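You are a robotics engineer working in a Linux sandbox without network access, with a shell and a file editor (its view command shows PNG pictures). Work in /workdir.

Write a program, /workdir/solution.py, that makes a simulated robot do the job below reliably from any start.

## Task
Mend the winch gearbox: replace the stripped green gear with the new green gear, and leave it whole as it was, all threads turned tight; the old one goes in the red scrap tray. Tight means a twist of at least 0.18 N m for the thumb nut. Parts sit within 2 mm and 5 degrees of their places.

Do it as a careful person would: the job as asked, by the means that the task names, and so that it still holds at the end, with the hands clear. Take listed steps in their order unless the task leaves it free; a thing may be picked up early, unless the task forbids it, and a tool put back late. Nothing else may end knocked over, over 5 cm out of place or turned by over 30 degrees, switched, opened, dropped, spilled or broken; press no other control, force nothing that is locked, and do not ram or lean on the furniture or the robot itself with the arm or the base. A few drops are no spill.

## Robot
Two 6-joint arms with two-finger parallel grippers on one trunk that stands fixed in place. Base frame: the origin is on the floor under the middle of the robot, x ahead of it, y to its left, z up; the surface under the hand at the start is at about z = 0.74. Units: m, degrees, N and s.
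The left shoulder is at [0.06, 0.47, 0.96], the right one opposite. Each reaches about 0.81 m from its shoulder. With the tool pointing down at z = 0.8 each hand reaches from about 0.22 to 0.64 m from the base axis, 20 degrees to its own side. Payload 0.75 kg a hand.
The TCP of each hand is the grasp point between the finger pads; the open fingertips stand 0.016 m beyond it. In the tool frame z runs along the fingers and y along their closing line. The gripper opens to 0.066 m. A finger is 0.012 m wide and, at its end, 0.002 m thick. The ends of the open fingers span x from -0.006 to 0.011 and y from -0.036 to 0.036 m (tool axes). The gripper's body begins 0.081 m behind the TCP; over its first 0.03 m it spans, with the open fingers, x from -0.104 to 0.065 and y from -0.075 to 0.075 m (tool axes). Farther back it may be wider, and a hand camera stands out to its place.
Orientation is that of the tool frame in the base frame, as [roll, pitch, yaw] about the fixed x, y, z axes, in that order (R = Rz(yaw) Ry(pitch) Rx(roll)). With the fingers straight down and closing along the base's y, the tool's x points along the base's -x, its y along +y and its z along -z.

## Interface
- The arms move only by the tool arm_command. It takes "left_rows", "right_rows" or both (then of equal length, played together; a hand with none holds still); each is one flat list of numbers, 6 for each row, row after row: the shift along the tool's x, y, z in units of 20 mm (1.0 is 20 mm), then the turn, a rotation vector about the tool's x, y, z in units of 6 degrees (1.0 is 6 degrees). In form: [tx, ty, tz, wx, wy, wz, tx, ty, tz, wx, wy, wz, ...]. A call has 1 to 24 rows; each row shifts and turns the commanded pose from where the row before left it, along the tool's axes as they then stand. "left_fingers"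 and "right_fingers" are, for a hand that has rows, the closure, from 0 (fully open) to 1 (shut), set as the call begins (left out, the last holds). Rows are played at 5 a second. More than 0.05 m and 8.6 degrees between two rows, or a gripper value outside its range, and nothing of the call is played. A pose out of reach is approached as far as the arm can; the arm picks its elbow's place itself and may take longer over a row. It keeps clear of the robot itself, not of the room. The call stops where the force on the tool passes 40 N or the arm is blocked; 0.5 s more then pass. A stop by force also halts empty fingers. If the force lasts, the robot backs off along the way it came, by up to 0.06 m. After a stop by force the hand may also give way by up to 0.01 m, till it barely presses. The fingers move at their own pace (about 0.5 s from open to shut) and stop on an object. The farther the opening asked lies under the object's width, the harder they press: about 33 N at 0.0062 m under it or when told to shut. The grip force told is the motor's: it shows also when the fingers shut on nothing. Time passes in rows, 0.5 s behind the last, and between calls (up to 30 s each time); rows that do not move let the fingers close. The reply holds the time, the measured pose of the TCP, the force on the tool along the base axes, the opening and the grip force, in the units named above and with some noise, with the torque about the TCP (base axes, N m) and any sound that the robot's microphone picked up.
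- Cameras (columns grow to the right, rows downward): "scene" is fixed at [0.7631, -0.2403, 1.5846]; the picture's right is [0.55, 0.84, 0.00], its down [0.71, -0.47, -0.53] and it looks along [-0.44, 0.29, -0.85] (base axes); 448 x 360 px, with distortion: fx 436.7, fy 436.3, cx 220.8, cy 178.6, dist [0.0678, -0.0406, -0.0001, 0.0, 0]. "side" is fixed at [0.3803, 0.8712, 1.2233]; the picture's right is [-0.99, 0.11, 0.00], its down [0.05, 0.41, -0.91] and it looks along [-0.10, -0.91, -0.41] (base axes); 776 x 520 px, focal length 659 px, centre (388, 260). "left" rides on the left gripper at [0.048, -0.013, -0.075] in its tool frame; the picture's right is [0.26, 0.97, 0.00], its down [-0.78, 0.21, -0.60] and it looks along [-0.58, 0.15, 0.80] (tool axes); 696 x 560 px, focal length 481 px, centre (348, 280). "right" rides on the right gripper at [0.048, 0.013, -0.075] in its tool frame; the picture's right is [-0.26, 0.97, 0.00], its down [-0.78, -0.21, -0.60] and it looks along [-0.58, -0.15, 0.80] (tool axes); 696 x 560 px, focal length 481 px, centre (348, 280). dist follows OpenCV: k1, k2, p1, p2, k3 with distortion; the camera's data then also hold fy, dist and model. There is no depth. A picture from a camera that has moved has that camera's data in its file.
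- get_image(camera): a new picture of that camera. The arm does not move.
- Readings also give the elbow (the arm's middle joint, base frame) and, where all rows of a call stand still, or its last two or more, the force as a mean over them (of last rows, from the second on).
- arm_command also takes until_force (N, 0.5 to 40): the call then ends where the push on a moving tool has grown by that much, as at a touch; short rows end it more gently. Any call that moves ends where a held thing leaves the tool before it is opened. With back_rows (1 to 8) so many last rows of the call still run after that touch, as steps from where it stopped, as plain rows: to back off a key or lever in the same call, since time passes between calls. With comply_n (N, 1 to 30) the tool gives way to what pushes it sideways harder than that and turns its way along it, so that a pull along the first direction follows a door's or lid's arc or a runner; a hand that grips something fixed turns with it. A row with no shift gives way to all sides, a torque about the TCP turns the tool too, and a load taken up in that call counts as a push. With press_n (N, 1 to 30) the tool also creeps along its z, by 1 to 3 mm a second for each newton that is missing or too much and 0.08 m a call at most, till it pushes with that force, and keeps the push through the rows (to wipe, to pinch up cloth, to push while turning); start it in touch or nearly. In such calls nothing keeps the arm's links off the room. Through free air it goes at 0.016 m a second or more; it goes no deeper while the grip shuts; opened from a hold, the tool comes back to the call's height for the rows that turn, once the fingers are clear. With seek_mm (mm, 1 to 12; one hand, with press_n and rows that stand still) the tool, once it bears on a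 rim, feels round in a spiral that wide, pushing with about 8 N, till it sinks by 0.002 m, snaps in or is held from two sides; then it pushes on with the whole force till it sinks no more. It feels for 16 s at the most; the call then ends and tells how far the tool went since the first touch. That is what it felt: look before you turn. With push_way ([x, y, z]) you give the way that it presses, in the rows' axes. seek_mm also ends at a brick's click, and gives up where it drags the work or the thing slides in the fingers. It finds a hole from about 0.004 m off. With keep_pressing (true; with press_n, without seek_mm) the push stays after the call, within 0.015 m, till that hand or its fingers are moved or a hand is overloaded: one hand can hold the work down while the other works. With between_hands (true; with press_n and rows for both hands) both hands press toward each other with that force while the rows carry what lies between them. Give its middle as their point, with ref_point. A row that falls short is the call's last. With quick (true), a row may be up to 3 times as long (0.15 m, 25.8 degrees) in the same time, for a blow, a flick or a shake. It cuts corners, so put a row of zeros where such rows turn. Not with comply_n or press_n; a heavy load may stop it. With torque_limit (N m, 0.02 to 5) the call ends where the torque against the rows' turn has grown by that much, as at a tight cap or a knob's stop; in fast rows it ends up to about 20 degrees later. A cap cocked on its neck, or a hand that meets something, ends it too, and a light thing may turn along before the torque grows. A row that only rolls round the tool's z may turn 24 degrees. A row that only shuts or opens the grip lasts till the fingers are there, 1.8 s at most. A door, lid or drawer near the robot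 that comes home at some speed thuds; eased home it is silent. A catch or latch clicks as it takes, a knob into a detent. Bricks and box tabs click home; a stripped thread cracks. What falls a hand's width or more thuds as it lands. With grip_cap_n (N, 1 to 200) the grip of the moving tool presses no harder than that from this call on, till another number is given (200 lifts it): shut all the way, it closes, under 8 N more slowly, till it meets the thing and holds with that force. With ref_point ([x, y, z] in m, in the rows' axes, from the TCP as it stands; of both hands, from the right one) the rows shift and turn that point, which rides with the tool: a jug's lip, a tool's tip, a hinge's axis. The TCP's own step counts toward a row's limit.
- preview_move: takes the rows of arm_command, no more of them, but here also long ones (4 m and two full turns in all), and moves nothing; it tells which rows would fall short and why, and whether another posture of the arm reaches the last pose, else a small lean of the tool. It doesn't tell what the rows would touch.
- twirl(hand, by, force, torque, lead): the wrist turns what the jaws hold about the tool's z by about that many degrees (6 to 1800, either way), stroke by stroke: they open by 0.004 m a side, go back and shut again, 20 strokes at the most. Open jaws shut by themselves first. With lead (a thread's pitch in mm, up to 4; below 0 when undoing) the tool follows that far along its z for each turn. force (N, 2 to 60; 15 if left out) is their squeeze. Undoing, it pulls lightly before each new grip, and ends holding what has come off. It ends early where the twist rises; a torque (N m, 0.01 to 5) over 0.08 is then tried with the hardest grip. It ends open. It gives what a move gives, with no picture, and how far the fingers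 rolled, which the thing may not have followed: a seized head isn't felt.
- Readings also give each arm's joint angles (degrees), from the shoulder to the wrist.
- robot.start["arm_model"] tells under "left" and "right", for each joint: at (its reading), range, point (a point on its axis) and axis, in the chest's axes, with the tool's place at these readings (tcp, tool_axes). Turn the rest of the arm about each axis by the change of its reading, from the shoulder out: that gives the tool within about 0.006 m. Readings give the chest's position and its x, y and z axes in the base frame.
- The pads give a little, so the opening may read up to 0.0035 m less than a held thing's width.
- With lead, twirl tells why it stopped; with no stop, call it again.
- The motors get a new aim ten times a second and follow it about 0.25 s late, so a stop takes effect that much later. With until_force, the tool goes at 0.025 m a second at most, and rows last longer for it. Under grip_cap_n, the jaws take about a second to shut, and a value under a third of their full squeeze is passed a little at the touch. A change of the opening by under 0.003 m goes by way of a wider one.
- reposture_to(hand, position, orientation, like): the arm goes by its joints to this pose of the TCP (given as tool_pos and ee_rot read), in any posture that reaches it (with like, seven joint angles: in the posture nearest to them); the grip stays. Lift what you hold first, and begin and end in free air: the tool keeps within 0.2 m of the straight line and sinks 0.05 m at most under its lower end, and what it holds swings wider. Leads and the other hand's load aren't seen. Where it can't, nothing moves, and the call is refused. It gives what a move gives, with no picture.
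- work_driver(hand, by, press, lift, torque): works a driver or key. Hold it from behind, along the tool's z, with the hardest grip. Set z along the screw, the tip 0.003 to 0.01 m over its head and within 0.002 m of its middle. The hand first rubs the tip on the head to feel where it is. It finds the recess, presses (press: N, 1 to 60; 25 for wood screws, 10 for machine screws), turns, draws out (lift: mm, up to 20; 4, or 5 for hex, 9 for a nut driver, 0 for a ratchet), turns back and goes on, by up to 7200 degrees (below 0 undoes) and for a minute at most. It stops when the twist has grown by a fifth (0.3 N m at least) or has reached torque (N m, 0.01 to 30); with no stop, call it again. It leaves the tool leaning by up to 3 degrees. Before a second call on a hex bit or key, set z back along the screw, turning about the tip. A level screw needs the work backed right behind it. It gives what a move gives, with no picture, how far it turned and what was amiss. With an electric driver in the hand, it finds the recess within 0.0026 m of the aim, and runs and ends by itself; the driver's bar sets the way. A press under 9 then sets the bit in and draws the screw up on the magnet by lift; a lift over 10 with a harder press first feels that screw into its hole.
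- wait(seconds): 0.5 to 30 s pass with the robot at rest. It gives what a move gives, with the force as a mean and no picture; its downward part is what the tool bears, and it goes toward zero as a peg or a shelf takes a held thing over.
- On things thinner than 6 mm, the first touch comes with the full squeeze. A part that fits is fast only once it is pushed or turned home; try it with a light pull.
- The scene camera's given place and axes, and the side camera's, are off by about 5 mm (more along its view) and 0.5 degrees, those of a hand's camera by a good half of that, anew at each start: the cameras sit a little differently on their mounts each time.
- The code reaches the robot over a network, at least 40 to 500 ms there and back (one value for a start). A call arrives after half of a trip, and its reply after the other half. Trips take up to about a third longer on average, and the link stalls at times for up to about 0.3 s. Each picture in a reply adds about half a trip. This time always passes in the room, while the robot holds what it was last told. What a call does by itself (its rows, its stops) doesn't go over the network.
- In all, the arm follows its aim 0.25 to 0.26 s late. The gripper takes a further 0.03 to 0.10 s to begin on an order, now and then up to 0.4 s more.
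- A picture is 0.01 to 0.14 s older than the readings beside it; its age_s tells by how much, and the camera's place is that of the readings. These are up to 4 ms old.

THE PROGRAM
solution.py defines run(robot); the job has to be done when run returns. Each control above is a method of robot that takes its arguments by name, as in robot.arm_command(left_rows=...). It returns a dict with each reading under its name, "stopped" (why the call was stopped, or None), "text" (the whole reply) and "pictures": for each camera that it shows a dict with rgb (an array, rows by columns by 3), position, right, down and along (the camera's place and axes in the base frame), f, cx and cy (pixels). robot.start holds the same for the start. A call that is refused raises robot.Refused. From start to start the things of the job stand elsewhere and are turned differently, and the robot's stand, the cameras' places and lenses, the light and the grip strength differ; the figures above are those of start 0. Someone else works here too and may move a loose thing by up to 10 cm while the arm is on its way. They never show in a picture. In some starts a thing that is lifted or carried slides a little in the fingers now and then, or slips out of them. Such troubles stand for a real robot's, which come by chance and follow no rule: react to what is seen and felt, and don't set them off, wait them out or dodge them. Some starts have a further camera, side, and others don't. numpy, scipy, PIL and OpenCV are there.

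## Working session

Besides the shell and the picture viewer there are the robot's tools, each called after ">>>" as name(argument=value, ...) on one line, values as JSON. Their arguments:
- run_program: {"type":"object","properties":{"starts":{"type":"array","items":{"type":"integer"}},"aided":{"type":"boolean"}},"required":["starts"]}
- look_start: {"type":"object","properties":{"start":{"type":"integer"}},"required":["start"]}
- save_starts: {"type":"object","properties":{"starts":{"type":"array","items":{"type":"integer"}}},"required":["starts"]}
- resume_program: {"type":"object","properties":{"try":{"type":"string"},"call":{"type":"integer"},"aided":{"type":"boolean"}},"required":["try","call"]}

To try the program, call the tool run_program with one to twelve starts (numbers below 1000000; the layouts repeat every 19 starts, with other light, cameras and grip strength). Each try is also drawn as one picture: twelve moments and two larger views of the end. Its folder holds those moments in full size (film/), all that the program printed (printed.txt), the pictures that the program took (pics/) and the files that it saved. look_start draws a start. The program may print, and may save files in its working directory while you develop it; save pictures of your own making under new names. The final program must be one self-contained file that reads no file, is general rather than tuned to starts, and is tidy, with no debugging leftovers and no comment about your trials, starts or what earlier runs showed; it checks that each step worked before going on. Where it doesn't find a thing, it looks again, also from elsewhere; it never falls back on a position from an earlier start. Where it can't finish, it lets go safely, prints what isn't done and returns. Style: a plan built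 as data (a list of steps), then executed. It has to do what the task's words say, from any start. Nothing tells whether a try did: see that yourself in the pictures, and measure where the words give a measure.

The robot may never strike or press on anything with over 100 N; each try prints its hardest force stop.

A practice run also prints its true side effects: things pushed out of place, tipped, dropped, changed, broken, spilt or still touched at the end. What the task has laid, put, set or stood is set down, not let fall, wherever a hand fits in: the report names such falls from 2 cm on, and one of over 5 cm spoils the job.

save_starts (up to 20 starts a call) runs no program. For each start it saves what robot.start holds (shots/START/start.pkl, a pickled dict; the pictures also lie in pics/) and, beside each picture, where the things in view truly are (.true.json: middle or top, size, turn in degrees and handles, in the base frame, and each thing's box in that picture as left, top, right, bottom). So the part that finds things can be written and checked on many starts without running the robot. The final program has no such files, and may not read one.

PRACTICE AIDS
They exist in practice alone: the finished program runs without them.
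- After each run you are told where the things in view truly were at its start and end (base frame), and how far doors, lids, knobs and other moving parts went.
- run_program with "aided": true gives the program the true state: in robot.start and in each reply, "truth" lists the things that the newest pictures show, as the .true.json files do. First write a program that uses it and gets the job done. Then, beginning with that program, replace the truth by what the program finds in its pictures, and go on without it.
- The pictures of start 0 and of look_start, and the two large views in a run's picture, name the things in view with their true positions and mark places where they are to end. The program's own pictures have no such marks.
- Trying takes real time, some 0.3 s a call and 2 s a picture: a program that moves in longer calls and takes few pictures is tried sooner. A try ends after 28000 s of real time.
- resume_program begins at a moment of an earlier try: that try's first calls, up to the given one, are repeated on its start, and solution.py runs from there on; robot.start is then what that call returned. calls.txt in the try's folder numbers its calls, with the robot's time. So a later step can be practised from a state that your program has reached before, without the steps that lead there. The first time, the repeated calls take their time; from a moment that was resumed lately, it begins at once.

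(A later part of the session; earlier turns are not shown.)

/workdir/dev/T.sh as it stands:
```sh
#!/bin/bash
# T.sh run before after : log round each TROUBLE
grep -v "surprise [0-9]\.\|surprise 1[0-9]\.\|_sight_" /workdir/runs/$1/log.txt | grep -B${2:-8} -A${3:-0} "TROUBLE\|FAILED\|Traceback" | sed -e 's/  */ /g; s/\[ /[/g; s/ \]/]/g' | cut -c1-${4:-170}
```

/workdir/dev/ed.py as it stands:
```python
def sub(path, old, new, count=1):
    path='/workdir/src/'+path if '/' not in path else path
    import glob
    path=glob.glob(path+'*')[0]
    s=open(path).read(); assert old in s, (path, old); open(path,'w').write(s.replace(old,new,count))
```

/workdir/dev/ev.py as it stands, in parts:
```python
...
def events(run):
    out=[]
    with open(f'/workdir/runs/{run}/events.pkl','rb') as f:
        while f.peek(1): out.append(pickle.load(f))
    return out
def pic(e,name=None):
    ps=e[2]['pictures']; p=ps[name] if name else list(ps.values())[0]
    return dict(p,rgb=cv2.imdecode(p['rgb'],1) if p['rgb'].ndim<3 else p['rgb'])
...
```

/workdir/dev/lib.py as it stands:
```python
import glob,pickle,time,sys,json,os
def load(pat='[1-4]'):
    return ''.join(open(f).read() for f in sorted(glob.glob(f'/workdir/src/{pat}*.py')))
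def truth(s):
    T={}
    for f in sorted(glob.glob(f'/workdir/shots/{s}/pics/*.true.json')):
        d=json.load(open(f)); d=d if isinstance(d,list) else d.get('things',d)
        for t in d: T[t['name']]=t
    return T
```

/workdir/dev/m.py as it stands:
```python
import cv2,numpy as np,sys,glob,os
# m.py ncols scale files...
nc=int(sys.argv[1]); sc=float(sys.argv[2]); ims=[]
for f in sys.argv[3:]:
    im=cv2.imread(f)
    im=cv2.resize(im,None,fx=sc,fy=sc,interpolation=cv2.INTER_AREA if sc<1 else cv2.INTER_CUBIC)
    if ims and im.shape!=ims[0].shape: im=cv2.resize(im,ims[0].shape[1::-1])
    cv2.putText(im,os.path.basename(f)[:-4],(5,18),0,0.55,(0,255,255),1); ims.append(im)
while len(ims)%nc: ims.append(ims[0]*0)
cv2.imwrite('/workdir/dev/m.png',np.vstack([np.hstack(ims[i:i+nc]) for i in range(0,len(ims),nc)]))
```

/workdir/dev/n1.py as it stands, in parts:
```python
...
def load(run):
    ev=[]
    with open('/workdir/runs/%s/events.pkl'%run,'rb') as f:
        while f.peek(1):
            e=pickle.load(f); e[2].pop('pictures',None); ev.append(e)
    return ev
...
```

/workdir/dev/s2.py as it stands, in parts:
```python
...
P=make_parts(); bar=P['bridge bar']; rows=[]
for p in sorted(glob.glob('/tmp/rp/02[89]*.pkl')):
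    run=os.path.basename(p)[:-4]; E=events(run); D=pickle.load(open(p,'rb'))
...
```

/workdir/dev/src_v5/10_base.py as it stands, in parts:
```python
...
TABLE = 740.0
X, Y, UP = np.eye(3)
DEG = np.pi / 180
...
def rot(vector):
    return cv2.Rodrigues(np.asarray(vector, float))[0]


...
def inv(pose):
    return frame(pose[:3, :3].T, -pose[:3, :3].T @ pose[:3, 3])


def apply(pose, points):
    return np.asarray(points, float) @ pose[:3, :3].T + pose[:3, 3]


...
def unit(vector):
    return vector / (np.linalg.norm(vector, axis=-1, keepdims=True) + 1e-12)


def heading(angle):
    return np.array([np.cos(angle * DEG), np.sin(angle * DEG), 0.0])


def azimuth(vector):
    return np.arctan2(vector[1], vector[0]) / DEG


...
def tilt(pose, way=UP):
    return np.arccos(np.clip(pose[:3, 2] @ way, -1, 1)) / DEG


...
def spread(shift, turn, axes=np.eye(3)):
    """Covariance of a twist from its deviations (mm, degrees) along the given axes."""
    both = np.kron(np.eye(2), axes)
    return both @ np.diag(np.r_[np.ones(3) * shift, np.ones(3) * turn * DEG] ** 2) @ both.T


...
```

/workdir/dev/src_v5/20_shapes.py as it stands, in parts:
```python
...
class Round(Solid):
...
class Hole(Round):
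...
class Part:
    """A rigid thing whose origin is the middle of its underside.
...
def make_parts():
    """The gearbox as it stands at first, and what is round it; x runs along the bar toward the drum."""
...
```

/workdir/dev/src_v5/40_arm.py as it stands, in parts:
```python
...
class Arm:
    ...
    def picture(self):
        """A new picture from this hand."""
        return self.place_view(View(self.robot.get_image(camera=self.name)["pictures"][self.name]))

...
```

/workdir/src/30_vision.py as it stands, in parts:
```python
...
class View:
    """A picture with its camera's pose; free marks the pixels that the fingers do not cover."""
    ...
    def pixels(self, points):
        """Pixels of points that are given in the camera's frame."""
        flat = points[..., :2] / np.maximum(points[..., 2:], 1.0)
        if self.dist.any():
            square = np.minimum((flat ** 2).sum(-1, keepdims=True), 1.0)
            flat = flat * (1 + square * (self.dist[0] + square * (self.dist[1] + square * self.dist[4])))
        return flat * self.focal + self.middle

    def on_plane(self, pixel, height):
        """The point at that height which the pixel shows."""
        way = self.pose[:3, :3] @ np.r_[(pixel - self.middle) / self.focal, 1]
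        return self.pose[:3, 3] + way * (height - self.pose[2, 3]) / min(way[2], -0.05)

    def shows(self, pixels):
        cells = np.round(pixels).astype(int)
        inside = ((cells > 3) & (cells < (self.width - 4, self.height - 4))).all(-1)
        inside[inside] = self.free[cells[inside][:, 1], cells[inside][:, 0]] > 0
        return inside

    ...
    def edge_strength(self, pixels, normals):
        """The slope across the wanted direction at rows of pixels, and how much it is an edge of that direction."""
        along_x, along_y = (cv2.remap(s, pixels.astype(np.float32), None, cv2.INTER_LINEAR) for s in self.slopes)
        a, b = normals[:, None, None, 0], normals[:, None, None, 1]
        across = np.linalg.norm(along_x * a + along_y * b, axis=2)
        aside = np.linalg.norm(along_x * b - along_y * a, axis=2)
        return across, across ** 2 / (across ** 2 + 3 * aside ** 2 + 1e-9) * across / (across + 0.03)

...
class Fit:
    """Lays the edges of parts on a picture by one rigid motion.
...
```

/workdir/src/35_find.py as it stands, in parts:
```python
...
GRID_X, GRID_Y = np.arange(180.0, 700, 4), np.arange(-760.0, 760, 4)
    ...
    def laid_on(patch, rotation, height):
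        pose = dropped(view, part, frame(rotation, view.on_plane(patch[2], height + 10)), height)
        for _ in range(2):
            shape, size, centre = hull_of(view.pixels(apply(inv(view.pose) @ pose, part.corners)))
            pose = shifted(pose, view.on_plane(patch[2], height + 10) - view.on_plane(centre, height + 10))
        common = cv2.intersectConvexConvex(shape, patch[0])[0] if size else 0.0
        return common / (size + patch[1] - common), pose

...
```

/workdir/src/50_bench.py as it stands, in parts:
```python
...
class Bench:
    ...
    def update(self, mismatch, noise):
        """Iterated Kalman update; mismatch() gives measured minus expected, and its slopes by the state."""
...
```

```bash
cd /workdir && cat > /tmp/a.py <<'E'
import sys; sys.path.insert(0,'dev')
from ev import *
out=[]
for run,calls in (('030_start100',(346,348,353)),('030_start101',(332,334,339))):
    E=events(run)
    row=[]
    for c in calls:
        im=pic(E[c])['rgb'][...,::-1]
        im=(255*(im/255.)**0.55).astype(np.uint8)
        row.append(im)
    out.append(np.hstack(row))
cv2.imwrite('dev/m.png',cv2.resize(np.vstack(out),None,fx=0.7,fy=0.7,interpolation=cv2.INTER_AREA))
E
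python /tmp/a.py
```

```text
(no output)
```

View /workdir/dev/m.png

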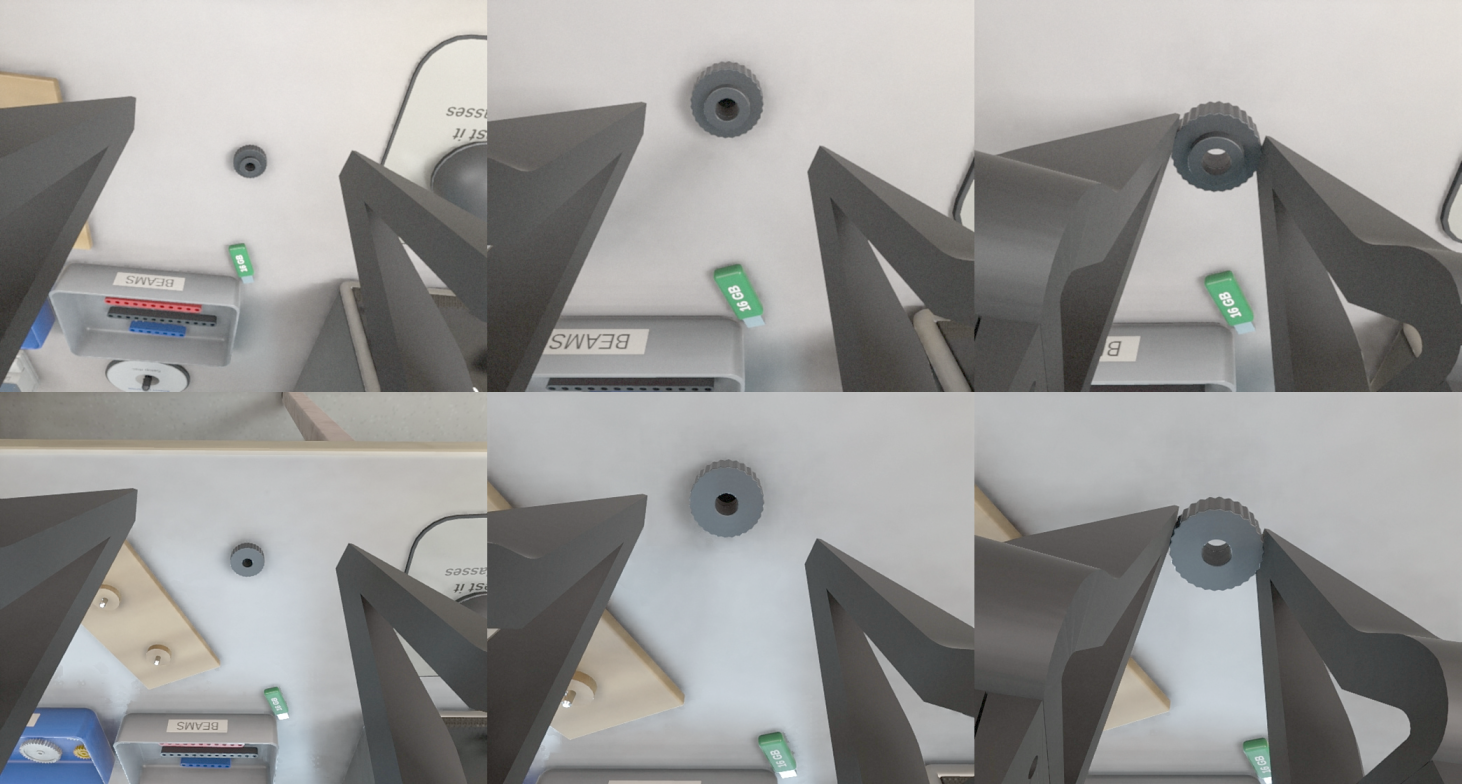

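```bash
cd /workdir && cat dev/lib.py | head -30; cat > /tmp/a.py <<'E'
import sys; sys.path.insert(0,'dev')
from ev import *
for run,calls in (('030_start100',(3,348)),('030_start101',(334,))):
    E=events(run)
    for c in calls:
        for t in E[c][2].get('truth',[]):
            if 'nut' in t['name']: print(run,c,t)
E=events('030_start100')
ims=[]
for c in (348,353,356):
    im=pic(E[c])['rgb'][...,::-1]
    im=(255*(im/255.)**0.55).astype(np.uint8)
    y=140 if c==348 else 205
    ims.append(cv2.resize(im[y-75:y+75,270:420],None,fx=3,fy=3,interpolation=cv2.INTER_CUBIC))
cv2.imwrite('dev/m.png',np.hstack(ims))
E
python /tmp/a.py
```

```text
import glob,pickle,time,sys,json,os
def load(pat='[1-4]'):
    return ''.join(open(f).read() for f in sorted(glob.glob(f'/workdir/src/{pat}*.py')))
def truth(s):
    T={}
    for f in sorted(glob.glob(f'/workdir/shots/{s}/pics/*.true.json')):
        d=json.load(open(f)); d=d if isinstance(d,list) else d.get('things',d)
        for t in d: T[t['name']]=t
    return T
030_start100 3 {'name': 'thumb nut', 'centre': [0.269, 0.123, 0.832], 'size': [0.027, 0.027, 0.013], 'yaw': -43.0, 'tilt': 0, 'foot_top_z': [0.826, 0.839]}
030_start100 3 {'name': 'thumb nut', 'centre': [0.415, -0.014, 0.832], 'size': [0.027, 0.027, 0.013], 'yaw': -43.0, 'tilt': 0, 'foot_top_z': [0.826, 0.839]}
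030_start100 348 {'name': 'thumb nut', 'centre': [0.358, 0.426, 0.746], 'size': [0.027, 0.027, 0.013], 'yaw': -52.0, 'tilt': 180, 'foot_top_z': [0.74, 0.753]}
030_start100 348 {'name': 'thumb nut', 'centre': [0.337, -0.356, 0.754], 'size': [0.027, 0.027, 0.013], 'yaw': 112.0, 'tilt': 90, 'foot_top_z': [0.736, 0.772]}
030_start101 334 {'name': 'thumb nut', 'centre': [0.334, 0.396, 0.747], 'size': [0.027, 0.027, 0.013], 'yaw': 153.0, 'tilt': 0, 'foot_top_z': [0.74, 0.753]}
030_start101 334 {'name': 'thumb nut', 'centre': [0.372, -0.505, 0.747], 'size': [0.027, 0.027, 0.013], 'yaw': 65.0, 'tilt': 0, 'foot_top_z': [0.74, 0.753]}
```

View /workdir/dev/m.png

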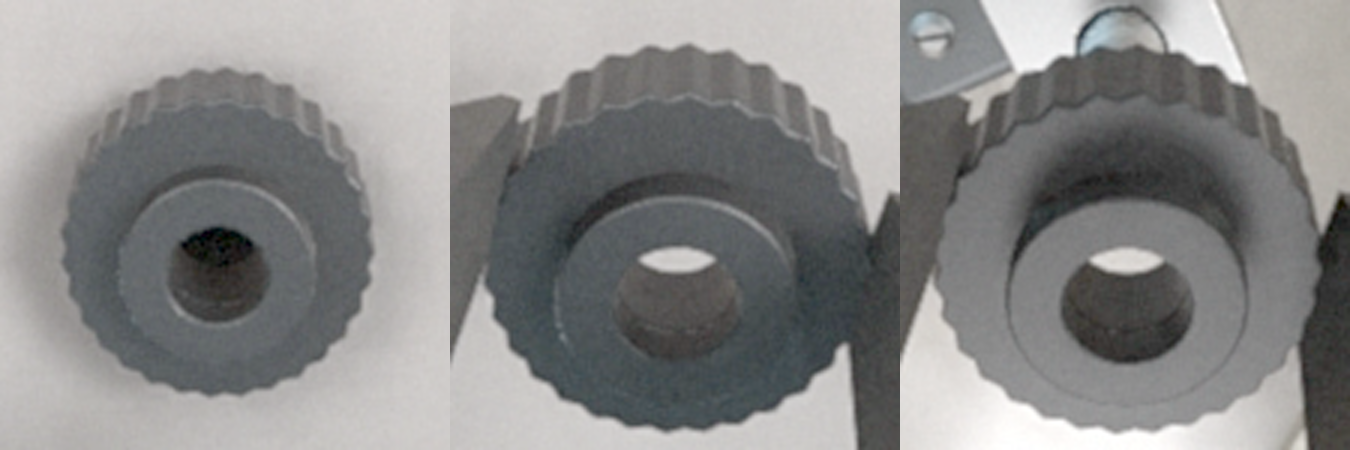

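```bash
cd /workdir && cat dev/replay.py; ls /tmp/rp | head -5; ls /tmp/rp | wc -l
```

```text
"""replay.py run : replays a run with its own solution.py and dumps every measure() call"""
from ev import *
run=sys.argv[1]; os.makedirs('/tmp/rp/'+run,exist_ok=True); os.chdir('/tmp/rp/'+run)
G={'__name__':'sol'}; exec(open(f'/workdir/runs/{run}/solution.py').read(),G)
G['note']=lambda *a,**k:None; G['note_map']=lambda *a:None; G['_save']=lambda:None; G['checkpoint']=lambda *a:None
f=Fake(run); out=[]; orig=G['Bench'].measure
def measure(self,view,part,guess,shift,turn,*a,**k):
    res=orig(self,view,part,guess,shift,turn,*a,**k)
    out.append(dict(call=f._n,name=part.name,pose=view.pose.copy(),free=cv2.imencode('.png',view.free)[1],guess=guess,found=res[0],score=res[1],box=self.box,
        state='hand' if part.hand else 'mounted' if part.mounted else 'loose',tool=[a.tool() for a in self.arms],shift=shift,
        others={o.name:self.pose_of(o) for o in self.known(part) if o.seat is not None},phases={n:[s.phase for s in p.solids if s.teeth] for n,p in self.parts.items()}))
    return res
G['Bench'].measure=measure
f.Refused=Fake.Refused
b=G['Mechanic'](f)
try:
    for step in G['PLAN']:
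        if not G['carry_out'](b,step): break
except Exception as e: print('ended',repr(e))
print(run,f._n,len(f.E),len(out))
pickle.dump(out,open(f'/tmp/rp/{run}.pkl','wb'))
026_start0
026_start0.pkl
026_start12
026_start12.pkl
026_start15
52
```

```bash
cd /workdir && ls /tmp/rp/*.pkl | tr '\n' ' '; cat > dev/s5.py <<'E'
"""score of the nut's edge circles by height, on recorded upright nuts"""
from ev import *
G={'say':say,'note':note}; exec(load('[1-3]'),G); globals().update({k:v for k,v in G.items() if not k.startswith('__')})
lows=np.arange(-1,7.1,0.5); S={}
for f in sorted(glob.glob('/tmp/rp/02[89]*.pkl'))[:10]:
    run=os.path.basename(f)[:-4]; E=events(run); seen=set()
    for m in pickle.load(open(f,'rb'))[::-1]:
        if 'nut' not in m['name'] or m['score']<0.4 or m['call'] in seen: continue
        seen.add(m['call'])
        if E[m['call']][0]!='get_image': continue
        v=View(pic(E[m['call']])); v.pose=m['pose']; v.free=cv2.imdecode(m['free'],0)
        pose=inv(v.pose)@m['found']; eye=inv(pose)[:3,3]
        a=azimuth(eye)+np.linspace(-50,50,21); row=[]
        for z in lows:
            P=np.array([13.63*heading(t)+UP*z for t in a]); T=np.cross(UP,[heading(t) for t in a])
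            px=v.pixels(apply(pose,P)); al=unit(v.pixels(apply(pose,P+0.1*T))-px); n=np.c_[al[:,1],-al[:,0]]
            ok=v.shows(px)
            row.append(v.edge_strength(px[ok][:,None],n[ok])[0].mean() if ok.sum()>5 else np.nan)
        ang=np.degrees(np.arctan2(np.linalg.norm(eye[:2]),eye[2]))
        if np.isfinite(row).all(): S.setdefault((m['state'],int(ang//10*10)),[]).append(np.array(row)/max(row))
print(lows)
for k,r in sorted(S.items()): print(k,len(r),np.mean(r,0))
E
python dev/s5.py
```

```text
/tmp/rp/026_start0.pkl /tmp/rp/026_start12.pkl /tmp/rp/026_start15.pkl /tmp/rp/026_start4.pkl /tmp/rp/026_start7.pkl /tmp/rp/026_start9.pkl /tmp/rp/028_start10.pkl /tmp/rp/028_start13.pkl /tmp/rp/028_start16.pkl /tmp/rp/028_start17.pkl /tmp/rp/028_start28.pkl /tmp/rp/028_start5.pkl /tmp/rp/028_start6.pkl /tmp/rp/028_start8.pkl /tmp/rp/029_start10.pkl /tmp/rp/029_start19.pkl /tmp/rp/029_start20.pkl /tmp/rp/029_start21.pkl /tmp/rp/029_start22.pkl /tmp/rp/029_start23.pkl /tmp/rp/029_start31.pkl /tmp/rp/029_start32.pkl /tmp/rp/029_start34.pkl /tmp/rp/029_start35.pkl /tmp/rp/029_start6.pkl /tmp/rp/029_start8.pkl [-1.  -0.5  0.   0.5  1.   1.5  2.   2.5  3.   3.5  4.   4.5  5.   5.5  6.   6.5  7. ]
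('hand', 20) 92 [0.14 0.18 0.22 0.25 0.27 0.28 0.3  0.38 0.52 0.67 0.72 0.65 0.48 0.32 0.21 0.16 0.14]
('hand', 30) 3 [0.15 0.17 0.14 0.12 0.15 0.14 0.21 0.48 0.82 1.   0.84 0.48 0.23 0.17 0.15 0.13 0.12]
('loose', 0) 8 [1. 1. 1. 1. 1. 1. 1. 1. 1. 1. 1. 1. 1. 1. 1. 1. 1.]
('loose', 10) 10 [0.33 0.4  0.47 0.56 0.65 0.74 0.81 0.84 0.85 0.82 0.76 0.67 0.58 0.48 0.4  0.34 0.3 ]
('loose', 20) 38 [0.23 0.25 0.27 0.3  0.35 0.43 0.54 0.68 0.81 0.9  0.9  0.8  0.64 0.47 0.35 0.29 0.27]
('loose', 30) 16 [0.24 0.25 0.27 0.29 0.32 0.35 0.41 0.48 0.56 0.66 0.74 0.79 0.78 0.73 0.64 0.52 0.39]
('mounted', 10) 1 [0.51 0.54 0.57 0.59 0.59 0.57 0.5  0.41 0.3  0.32 0.48 0.73 0.91 1.   0.98 0.85 0.7 ]
('mounted', 20) 237 [0.27 0.28 0.29 0.3  0.32 0.35 0.41 0.53 0.73 0.91 0.96 0.84 0.62 0.43 0.33 0.3  0.28]
('mounted', 30) 3 [0.16 0.18 0.19 0.18 0.18 0.2  0.26 0.45 0.76 0.99 0.96 0.73 0.45 0.3  0.28 0.28 0.28]
```

```bash
cd /workdir && cat > dev/s6.py <<'E'
"""compare nut models on recorded pictures"""
from ev import *
G={'say':say,'note':note}; exec(load('[1-5]'),G); globals().update({k:v for k,v in G.items() if not k.startswith('__')})
def nut(low,high,hole=4.4,hub=8.2,r=13.63):
    mid=(0,0); s=[Round(mid,r,low,high),Hole(mid,hole,0,high)]+([Round(mid,hub,0,low,top=False)] if hub else [])
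    return Part('nut',s,(100,0,86),93.3,27,7.3,'black',(90,180))
models={'old':nut(0.3,12.4,hub=0),'3.8-12.4':nut(3.8,12.4),'4.2-12.8':nut(4.2,12.8),'3.8-12.8':nut(3.8,12.8),'hole4.2':nut(3.8,12.4,4.2),'hole4':nut(3.8,12.4,4.0),'r13.5':nut(3.8,12.4,r=13.5),'r13.8':nut(3.8,12.4,r=13.8)}
S={}
for f in sorted(glob.glob('/tmp/rp/029*.pkl'))[:6]:
    run=os.path.basename(f)[:-4]; E=events(run); seen=set(); first=set()
    for m in pickle.load(open(f,'rb')):
        if 'nut' not in m['name'] or m['score']<0.35 or m['call'] in seen or E[m['call']][0]!='get_image': continue
        seen.add(m['call']); state=m['state']
        if state=='mounted' and m['name'] not in first: first.add(m['name']); state='first'
        if state=='mounted' and len(seen)%4: continue
        v=View(pic(E[m['call']])); v.pose=m['pose']; v.free=cv2.imdecode(m['free'],0)
        for k,p in models.items():
            pose=inv(v.pose)@m['guess']
            fit=Fit(v,[(p,pose)],[],apply(pose,UP*8),spread(*(((0.4,0.4,1.5),0.5) if state in('mounted','first') else (1.5,2.5)),pose[:3,:3])).run(teeth=False)
            found=v.pose@fit.motion@pose
            S.setdefault((state,k),[]).append((fit.score,found[2,3]-m['guess'][2,3],tilt(found)))
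for k,r in sorted(S.items()): print(k,len(r),np.mean(r,0),np.std(r,0))
E
python dev/s6.py
```

```text
('first', '3.8-12.4') 12 [0.52 0.34 0.05] [0.04 0.23 0.03]
('first', '3.8-12.8') 12 [ 0.51 -0.05  0.05] [0.04 0.23 0.03]
('first', '4.2-12.8') 12 [ 0.52 -0.02  0.06] [0.04 0.23 0.03]
('first', 'hole4') 12 [0.41 0.23 0.05] [0.02 0.28 0.02]
('first', 'hole4.2') 12 [0.47 0.31 0.07] [0.03 0.23 0.07]
('first', 'old') 12 [0.47 0.34 0.06] [0.03 0.26 0.03]
('first', 'r13.5') 12 [0.52 0.54 0.05] [0.04 0.28 0.03]
('first', 'r13.8') 12 [ 0.5  -0.09  0.05] [0.05 0.22 0.02]
('hand', '3.8-12.4') 79 [0.53 0.32 1.14] [0.08 0.71 0.86]
('hand', '3.8-12.8') 79 [ 0.53 -0.12  1.3 ] [0.07 0.77 0.95]
('hand', '4.2-12.8') 79 [0.53 0.04 1.15] [0.08 0.74 0.77]
('hand', 'hole4') 79 [0.44 0.21 1.62] [0.08 0.67 0.93]
('hand', 'hole4.2') 79 [0.48 0.26 1.49] [0.08 0.7  0.71]
('hand', 'old') 79 [0.44 0.1  1.2 ] [0.06 0.5  0.84]
('hand', 'r13.5') 79 [0.54 0.7  1.07] [0.08 0.66 0.7 ]
('hand', 'r13.8') 79 [ 0.51 -0.25  1.44] [0.08 0.7  1.  ]
('loose', '3.8-12.4') 50 [ 0.62 -0.45  1.35] [0.05 0.8  0.61]
('loose', '3.8-12.8') 50 [ 0.61 -0.76  1.28] [0.05 0.68 0.66]
('loose', '4.2-12.8') 50 [ 0.62 -0.68  1.46] [0.05 0.75 0.62]
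('loose', 'hole4') 50 [ 0.6  -0.33  1.15] [0.09 0.87 0.45]
('loose', 'hole4.2') 50 [ 0.63 -0.29  0.91] [0.06 0.94 0.7 ]
('loose', 'old') 50 [ 0.54 -0.44  0.89] [0.04 0.61 0.51]
('loose', 'r13.5') 50 [ 0.62 -0.01  1.18] [0.07 0.92 0.65]
('loose', 'r13.8') 50 [ 0.6  -1.02  1.48] [0.05 0.59 0.69]
('mounted', '3.8-12.4') 46 [0.55 0.2  0.11] [0.05 0.43 0.07]
('mounted', '3.8-12.8') 46 [ 0.53 -0.22  0.1 ] [0.06 0.44 0.06]
('mounted', '4.2-12.8') 46 [ 0.54 -0.16  0.11] [0.05 0.44 0.07]
('mounted', 'hole4') 46 [0.46 0.06 0.1 ] [0.06 0.39 0.07]
('mounted', 'hole4.2') 46 [0.51 0.16 0.1 ] [0.05 0.42 0.06]
('mounted', 'old') 46 [0.48 0.15 0.1 ] [0.05 0.45 0.06]
('mounted', 'r13.5') 46 [0.54 0.39 0.09] [0.05 0.46 0.06]
('mounted', 'r13.8') 46 [ 0.52 -0.19  0.11] [0.06 0.53 0.07]
```

```bash
cd /workdir && python - <<'E'
import sys; sys.path.insert(0,'dev')
from ed import sub
sub('20','''        solids = [Round(mid, 13.63, 0.3, 12.4), Hole(mid, 4.4, 0, 12.4)]
        return Part(name, solids, (x, 0, 86), stud_top, 27, 7.3, "black", (90,))''','''        solids = [Round(mid, 13.63, 4, 12.7), Round(mid, 8.2, 0, 4, top=False), Hole(mid, 4.35, 0, 12.7)]
        return Part(name, solids, (x, 0, 86), stud_top, 27, 7.6, "black", (90, 180))''')
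sub('50','''(0 if part.round else 100 * abs(off[2, 0]))''','''(0 if part.round else max(100 * abs(off[2, 0]) - 1.3, 0))''')
E
sed -i 's/orig=G\[.Bench.\].measure/orig=G["Bench"].measure/; s/^def measure(self,view,part,guess,shift,turn/def measure(self,view,part,guess,shift,turn/' dev/replay.py
grep -n "TOPPLE\|truth" runs/030_start104/log.txt | cut -c1-330 | sed -n '3,12p'; dev/T.sh 030_start104 14 0 | sed -n '30,75p'
```

```text
109:    truth gearbox 379 -157 786 y-101 t0; green g 385 178 764 y-152 t17; blue dr 369 -210 804 y-101 t0; bridge  379 -157 822 y-101 t0; thumb n 398 -58 832 y-101 t0; thumb n 335 -552 747 y66 t0; strippe 378 -175 800 y-101 t0; red scr 410 -366 755 y-83 t0
167:    truth gearbox 378 -156 786 y-100 t0; green g 385 178 764 y-152 t17; blue dr 368 -210 804 y-100 t0; bridge  378 -156 822 y-100 t0; thumb n 370 -653 746 y88 t180; thumb n 335 -552 747 y66 t0; strippe 377 -175 800 y-100 t0; red scr 410 -366 755 y-83 t0
168:TROUBLE unscrew the motor-end nut TOPPLED motor-end nut | call 174
174:    truth gearbox 378 -156 786 y-100 t0; green g 385 178 764 y-152 t17; blue dr 368 -210 804 y-100 t0; bridge  378 -156 822 y-100 t0; thumb n 370 -653 746 y88 t180; thumb n 335 -552 747 y66 t0; strippe 377 -175 800 y-100 t0; red scr 410 -366 755 y-83 t0
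194:    truth gearbox 378 -156 786 y-100 t0; green g 385 178 764 y-152 t17; blue dr 368 -210 804 y-100 t0; bridge  399 -535 744 y151 t0; thumb n 370 -653 746 y88 t180; thumb n 335 -552 747 y66 t0; strippe 377 -175 800 y-100 t0; red scr 410 -366 755 y-83 t0
209:    truth gearbox 378 -156 786 y-100 t0; green g 385 178 764 y-152 t17; blue dr 350 -675 752 y-81 t180; bridge  399 -535 744 y151 t0; thumb n 370 -653 746 y88 t180; thumb n 335 -552 747 y66 t0; strippe 377 -175 800 y-100 t0
210:TROUBLE take off the drum gear TOPPLED drum gear | call 217
217:    truth gearbox 378 -156 786 y-100 t0; green g 385 178 764 y-152 t17; blue dr 350 -675 752 y-81 t180; bridge  399 -535 744 y151 t0; thumb n 370 -653 746 y88 t180; thumb n 335 -552 747 y66 t0; strippe 377 -175 800 y-100 t0; red scr 410 -366 755 y-83 t0
283:    truth gearbox 378 -156 786 y-100 t0; green g 385 178 764 y-152 t17; blue dr 350 -675 752 y-81 t180; bridge  399 -535 744 y151 t0; thumb n 370 -653 746 y88 t180; thumb n 335 -552 747 y66 t0; strippe 415 -367 761 y-127 t0; red scr 411 -366 755 y-83 t0
328:    truth gearbox 378 -156 786 y-100 t0; green g 375 -174 800 y64 t0; blue dr 350 -675 752 y-81 t180; bridge  399 -535 744 y151 t0; thumb n 370 -653 746 y88 t180; thumb n 335 -552 747 y66 t0; strippe 415 -367 761 y-127 t0; red scr 411 -366 755 y-83 t0
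 truth gearbox 378 -156 786 y-100 t0; green g 385 178 764 y-152 t17; blue dr 350 -675 752 y-81 t180; bridge 399 -535 744 y151 t0; thumb n 370 -653 746 y88 t180; thumb n 3
TROUBLE take off the drum gear TOPPLED drum gear | call 217
--
n231_measure_drum_gear call 327 score 0.16 n 291 [-9.47 1.77 -1.53] [-11.83 -36.14 -7.49]
n232_measure_drum_gear call 327 score 0.18 n 298 [-14.17 2.57 -1.44] [-0.48 -18.92 -3.65]
n233_measure_drum_gear call 327 score 0.19 n 278 [1.05 0.15 0.06] [3.74 -20.53 -1.34]
n234_measure_drum_gear call 327 score 0.15 n 291 [1.31 3.82 -2.95] [7.53 6.43 -6.45]
n235_measure_drum_gear call 327 score 0.19 n 276 [-0.08 0.12 0.01] [-0.02 -0.05 -0.07]
n236_measure_drum_gear call 327 score 0.18 n 276 [-0.19 -0.05 0.21] [-0.29 -0.27 -0.41]
n237_measure_drum_gear call 327 score 0.16 n 314 [-4.83 -8.69 -1.05] [38.17 -20.38 1.06]
n238_measure_drum_gear call 327 score 0.18 n 316 [-6.91 -12.46 -3.91] [23.05 -11.03 -1.44]
n239_measure_drum_gear call 327 score 0.18 n 300 [1.19 1.81 0.14] [7.12 -5.07 -4.68]
n240_measure_drum_gear call 327 score 0.39 n 197 [-16.29 -1.64 -8.95] [13. 8.75 -19.56]
n241_measure_drum_gear call 327 score 0.48 n 275 [0.04 0.35 0.21] [-0.04 0.01 0.03]
n242_measure_drum_gear call 327 score 0.39 n 195 [0.2 0.58 -0.29] [0.04 -0.07 0.02]
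take drum gear left lean 87 roll 40 [563.3 58.02 767.9] tilt 122
n243_measure_drum_gear call 330 score 0.19 n 152 [-4.47 -5.45 -3.66] [-0.81 -6.06 2.65]
TROUBLE fit the drum gear the drum gear is no longer where it was | call 330
--
n249_measure_drum_gear call 334 score 0.26 n 302 [-0.13 -0.11 0.19] [0.02 -0.04 0.05]
n250_measure_drum_gear call 334 score 0.16 n 292 [-9.47 -2.46 -0.76] [14.73 -35.18 3.49]
n251_measure_drum_gear call 334 score 0.15 n 282 [4.37 -2.37 -7.08] [0.06 -2.77 -2.06]
n252_measure_drum_gear call 334 score 0.12 n 279 [-0.57 -0.01 -0.74] [0.01 0.04 -0.09]
n253_measure_drum_gear call 334 score 0.15 n 291 [-0.16 1.01 -0.77] [-0.06 -0.11 -0.12]
n254_measure_drum_gear call 334 score 0.16 n 289 [1.34 -0.93 -2.04] [-0.3 0.42 0.47]
n255_measure_drum_gear call 334 score 0.15 n 312 [-3.03 6.43 -3.43] [-34.02 -23.24 -4.14]
n256_measure_drum_gear call 334 score 0.18 n 313 [-1.09 7.82 -6.67] [-21.64 -24.96 0.09]
n257_measure_drum_gear call 334 score 0.18 n 304 [-3.44 1.61 2.61] [0.17 3.89 1.53]
n258_measure_drum_gear call 334 score 0.38 n 198 [-22.64 2.07 7.53] [-4.52 6.97 11.55]
n259_measure_drum_gear call 334 score 0.39 n 194 [-0.14 -0.06 0.19] [0. 0.08 -0.]
n260_measure_drum_gear call 334 score 0.39 n 194 [-0.6 0.41 1.03] [0.04 0.01 0.01]
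take drum gear right lean 86 roll -42 [560.11 -23.56 776.59] tilt 121
n261_measure_drum_gear call 337 score 0.13 n 226 [-0.2 -0.07 -0.] [-0.04 0.4 -0.29]
TROUBLE fit the drum gear the drum gear is no longer where it was | call 337
--
n269_measure_drum_gear call 341 score 0.17 n 291 [-10.82 1.67 -1.12] [-11.59 -40.6 -7.56]
n270_measure_drum_gear call 341 score 0.17 n 295 [-16.01 0.39 0.88] [-3.07 -19.83 -4.26]
n271_measure_drum_gear call 341 score 0.17 n 292 [-0.29 -0.23 0.08] [0.26 -2.94 -0.83]
n272_measure_drum_gear call 341 score 0.17 n 289 [-0.28 -0.25 0.08] [-0.18 -3.13 -1.08]
n273_measure_drum_gear call 341 score 0.17 n 292 [0.12 -0.39 -0.23] [-0.13 0.06 0.04]
n274_measure_drum_gear call 341 score 0.18 n 289 [0.4 0.09 -0.28] [-1.22 -0.03 -0.15]
n275_measure_drum_gear call 341 score 0.17 n 314 [-4.93 -9.06 -0.63] [37.69 -22.25 3.36]
n276_measure_drum_gear call 341 score 0.19 n 316 [-9.62 -15.81 1.38] [17.47 -12.44 -3.59]
n277_measure_drum_gear call 341 score 0.13 n 302 [1.18 0.63 -0.62] [2.47 -4.16 -0.62]
n278_measure_drum_gear call 341 score 0.48 n 277 [-15.67 -3.67 -9.71] [12.67 8.56 -19.82]
n279_measure_drum_gear call 341 score 0.47 n 275 [0.06 0.28 0.18] [-0.02 0.05 0.02]
```

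```bash
cd /workdir && python dev/m.py 3 0.65 runs/030_start104/n241* runs/030_start104/n243* runs/030_start104/n260* ; grep -n "call 32[3-7]" runs/030_start104/log.txt | awk '{print $1,$3,$5}' | tr '\n' ';' | cut -c1-900
```

```text
386:n218_measure_drum_gear 324 0.17;387:n219_measure_drum_gear 324 0.19;388:n220_measure_drum_gear 324 0.14;389:n221_measure_drum_gear 324 0.18;390:n222_measure_drum_gear 324 0.19;391:n223_measure_drum_gear 324 0.18;392:n224_measure_drum_gear 327 0.13;393:n225_measure_drum_gear 327 0.14;394:n226_measure_drum_gear 327 0.14;395:n227_measure_drum_gear 327 0.18;396:n228_measure_drum_gear 327 0.21;397:n229_measure_drum_gear 327 0.19;398:n230_measure_drum_gear 327 0.20;399:n231_measure_drum_gear 327 0.16;400:n232_measure_drum_gear 327 0.18;401:n233_measure_drum_gear 327 0.19;402:n234_measure_drum_gear 327 0.15;403:n235_measure_drum_gear 327 0.19;404:n236_measure_drum_gear 327 0.18;405:n237_measure_drum_gear 327 0.16;406:n238_measure_drum_gear 327 0.18;407:n239_measure_drum_gear 327 0.18;408:n240_measure_drum_gear 327 0.39;409:n241_measure_drum_gear 327 0.48;410:n242_measure_drum_gear 327 0.39;
```

View /workdir/dev/m.png

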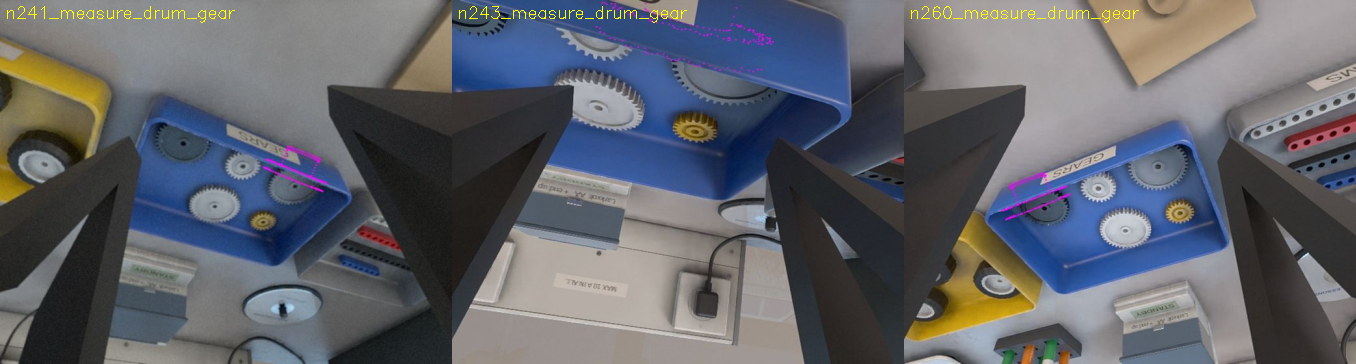

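```bash
cd /workdir && sed -n '210,218p' runs/030_start104/log.txt | cut -c1-140; sed -n '383,392p' runs/030_start104/log.txt | cut -c1-140; ls runs/030_start104 | grep -c measure_drum; python dev/m.py 3 0.65 runs/030_start104/n218* runs/030_start104/n221* runs/030_start104/n224*
```

```text
TROUBLE take off the drum gear TOPPLED drum gear | call 217
n091_measure_drum_gear call 223 score 0.34 n 310 [-2.72  3.57 11.75] [-0.59 -1.55  0.59]
n092_measure_drum_gear call 223 score 0.35 n 311 [-2.91  4.07 13.08] [-0.25 -1.35  0.57]
n093_measure_drum_gear call 223 score 0.21 n 222 [-1.6  -0.92  2.38] [ 6.4  12.9   0.51]
n094_measure_drum_gear call 223 score 0.20 n 197 [ 3.75 -6.08 -8.66] [7.87 1.93 1.77]
n095_measure_drum_gear call 223 score 0.35 n 311 [-0.02  0.05  0.14] [-0.    0.01  0.11]
n096_measure_drum_gear call 223 score 0.35 n 311 [-0.09  0.33  0.99] [ 0.36  0.41 -0.05]
    truth gearbox 378 -156 786 y-100 t0; green g 385 178 764 y-152 t17; blue dr 350 -675 752 y-81 t180; bridge  399 -535 744 y151 t0; thumb 
CHECKPOINT 223 step 6 scrap the stripped gear clock 384 cpu 23
n215_measure_drum_gear call 320 score 0.15 n 274 [ 3.95 -4.65  1.12] [-12.03   1.05  13.66]
n216_measure_drum_gear call 320 score 0.17 n 236 [ 0.11  0.11 -0.41] [0.06 0.12 0.  ]
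n217_measure_drum_gear call 320 score 0.19 n 237 [ 0.6  -1.4  -2.13] [ 0.22 -0.03 -0.15]
n218_measure_drum_gear call 324 score 0.17 n 284 [-3.58  8.65 -3.83] [-37.89 -13.64  -5.1 ]
n219_measure_drum_gear call 324 score 0.19 n 285 [-4.34 10.47 -5.43] [-25.22 -12.56  -1.74]
n220_measure_drum_gear call 324 score 0.14 n 291 [ 3.05 -0.44  0.06] [ 6.41 -8.08 -8.11]
n221_measure_drum_gear call 324 score 0.18 n 270 [ 7.34 -4.22  0.68] [ -8.62 -14.21  -1.3 ]
n222_measure_drum_gear call 324 score 0.19 n 286 [-0.95 -1.03 -0.69] [ 0.37 -0.1   0.17]
n223_measure_drum_gear call 324 score 0.18 n 286 [-0.21 -0.01  0.05] [ 0.2  -0.1   0.38]
n224_measure_drum_gear call 327 score 0.13 n 279 [-0.   -0.46  0.71] [-0.66  0.52 -3.27]
261
```

View /workdir/dev/m.png

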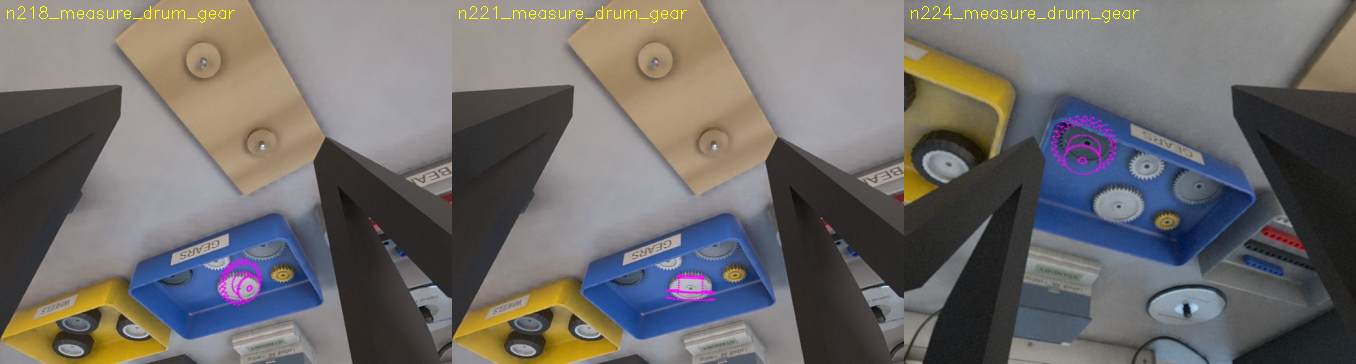

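```bash
cd /workdir && sed -n '1,14p' src/35_find.py; python - <<'E'
import sys; sys.path.insert(0,'dev')
from ed import sub
sub('35','''    toppled = [rot(heading(way) * lean * DEG) for lean in part.topples for way in range(0, 360, 15 if lean < 180 else 360)]
    poses = []
    for patch in (patch for patch in patches if patch[1] > 150 and view.on_plane(patch[2], TABLE)[0] < GRID_X[-1]):
        heights = [TABLE + 2] + [height for height in TABLE + np.array([35, 55, 80])
                                 if (np.abs(apply(inv(box), view.on_plane(patch[2], height))[:2]) < (125, 50)).all()]
        merit, pose = max((laid_on(patch, np.eye(3), height) for height in heights), key=itemgetter(0))
        if merit > 0.35:
            other = max((laid_on(patch, turn, height) for turn in toppled for height in heights), key=itemgetter(0))
            poses.append([pose] + [other[1]] * bool(other[0] > merit - 0.03))
    return poses
''','''    poses = []
    for patch in (patch for patch in patches if patch[1] > 150 and view.on_plane(patch[2], TABLE)[0] < GRID_X[-1]):
        heights = [TABLE + 2] + [height for height in TABLE + np.array([35, 55, 80])
                                 if (np.abs(apply(inv(box), view.on_plane(patch[2], height))[:2]) < (125, 50)).all()]
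        merit, pose = best_laid(patch, 0, heights)
        if merit > 0.35:
            toppled = [best_laid(patch, lean, heights) for lean in part.topples]
            poses.append([pose] + [other for suits, other in toppled if suits > merit - 0.06])
    return poses


def stands_out(view, part, pose):
    """How much more of a part's colour there is within its outline than just round it."""
    within = np.zeros_like(view.free)
    for solid in part.solids:
        corners = view.pixels(apply(inv(view.pose) @ pose, solid.corners()))
        cv2.fillConvexPoly(within, cv2.convexHull(np.clip(corners, -4000, 4000).astype(np.int32)), 1)
    around, colour = cv2.dilate(within, np.ones((21, 21), np.uint8)) - within, view.colour(part.colour)
    inner, outer = (colour[area > 0].sum() / ((area & view.free).sum() + 1) for area in (within, around))
    return inner - outer
''')
sub('35','''        return common / (size + patch[1] - common), pose

''','''        return common / (size + patch[1] - common), pose

    def best_laid(patch, lean, heights):
        turns = [rot(heading(way) * lean * DEG) for way in range(0, 360, 15 if lean % 180 else 360)]
        return max((laid_on(patch, turn, height) for turn in turns for height in heights), key=itemgetter(0))

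''')
sub('35','cv2.findContours(mask, cv2.RETR_LIST,','cv2.findContours(mask, cv2.RETR_LIST,')
E
cat > dev/s7.py <<'E'
from ev import *
G={'say':say,'note':note}; exec(load('[1-5]'),G); globals().update({k:v for k,v in G.items() if not k.startswith('__')})
P=make_parts(); S={}
for f in sorted(glob.glob('/tmp/rp/02[689]*.pkl')):
    run=os.path.basename(f)[:-4]; E=events(run); last={}
    for m in pickle.load(open(f,'rb')):
        if m['state']=='loose' and m['name'] in P and P[m['name']].round and m['name']!='scrap tray' and m['score']>0.33 and E[m['call']][0]=='get_image': last[m['call'],m['name']]=m
    for m in last.values():
        v=View(pic(E[m['call']])); v.pose=m['pose']; v.free=cv2.imdecode(m['free'],0)
        S.setdefault(m['name'],[]).append((round(stands_out(v,P[m['name']],m['found']),2),run,m['call'],round(m['score'],2)))
for k,r in S.items(): print(k,len(r),np.percentile([x[0] for x in r],[5,25,50]),sorted(r)[:5])
E
python dev/s7.py
```

```text
# ---------------------------------------------------------------- finding things anywhere in a picture

GRID_X, GRID_Y = np.arange(180.0, 700, 4), np.arange(-760.0, 760, 4)
GRID = np.stack(np.broadcast_arrays(GRID_X[:, None], GRID_Y[None], TABLE), -1)


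def ring(x, radius, height, count=8):
    return [np.array([x, 0, height]) + radius * heading(angle) for angle in np.arange(count) * 360 / count]


def blobs(view, mask, height):
    """The patches of a mask, taken to lie at that height, as (middle, area in mm2), the largest first."""
    laid, seen = view.from_above(mask, GRID_X, GRID_Y, height)
new gear 91 [0.84 0.86 0.89] [(np.float64(0.76), '029_start23', 381, np.float64(0.5)), (np.float64(0.76), '029_start34', 362, np.float64(0.52)), (np.float64(0.8), '029_start10', 248, np.float64(0.54)), (np.float64(0.83), '028_start10', 280, np.float64(0.55)), (np.float64(0.84), '029_start23', 383, np.float64(0.55))]
drum-end nut 84 [0.55 0.73 0.87] [(np.float64(0.48), '028_start28', 160, np.float64(0.47)), (np.float64(0.52), '029_start34', 109, np.float64(0.39)), (np.float64(0.53), '028_start28', 489, np.float64(0.43)), (np.float64(0.54), '029_start23', 673, np.float64(0.46)), (np.float64(0.55), '028_start28', 475, np.float64(0.53))]
motor-end nut 85 [0.12 0.63 0.79] [(np.float64(0.1), '026_start12', 332, np.float64(0.46)), (np.float64(0.1), '026_start12', 344, np.float64(0.44)), (np.float64(0.11), '026_start12', 324, np.float64(0.43)), (np.float64(0.12), '026_start12', 328, np.float64(0.45)), (np.float64(0.12), '026_start12', 336, np.float64(0.38))]
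drum gear 84 [0.47 0.77 0.8 ] [(np.float64(-0.28), '026_start4', 485, np.float64(0.41)), (np.float64(-0.26), '026_start4', 429, np.float64(0.36)), (np.float64(-0.24), '026_start4', 565, np.float64(0.43)), (np.float64(-0.15), '026_start4', 457, np.float64(0.37)), (np.float64(0.46), '029_start10', 213, np.float64(0.58))]
stripped gear 49 [0.72 0.76 0.79] [(np.float64(0.69), '028_start28', 294, np.float64(0.35)), (np.float64(0.69), '029_start6', 243, np.float64(0.34)), (np.float64(0.72), '029_start32', 242, np.float64(0.43)), (np.float64(0.73), '028_start28', 290, np.float64(0.49)), (np.float64(0.73), '029_start23', 347, np.float64(0.43))]
```

```bash
cd /workdir && f=$(grep "measure_motor-end_nut call 332" runs/026_start12/log.txt | tail -1 | cut -d' ' -f1); g=$(grep "measure_drum_gear call 213" runs/029_start10/log.txt | tail -1 | cut -d' ' -f1);  h=$(grep "measure_drum-end_nut call 160" runs/028_start28/log.txt | tail -1 | cut -d' ' -f1); python dev/m.py 3 0.6 runs/026_start12/$f.jpg runs/029_start10/$g.jpg runs/028_start28/$h.jpg
```

```text
(no output)
```

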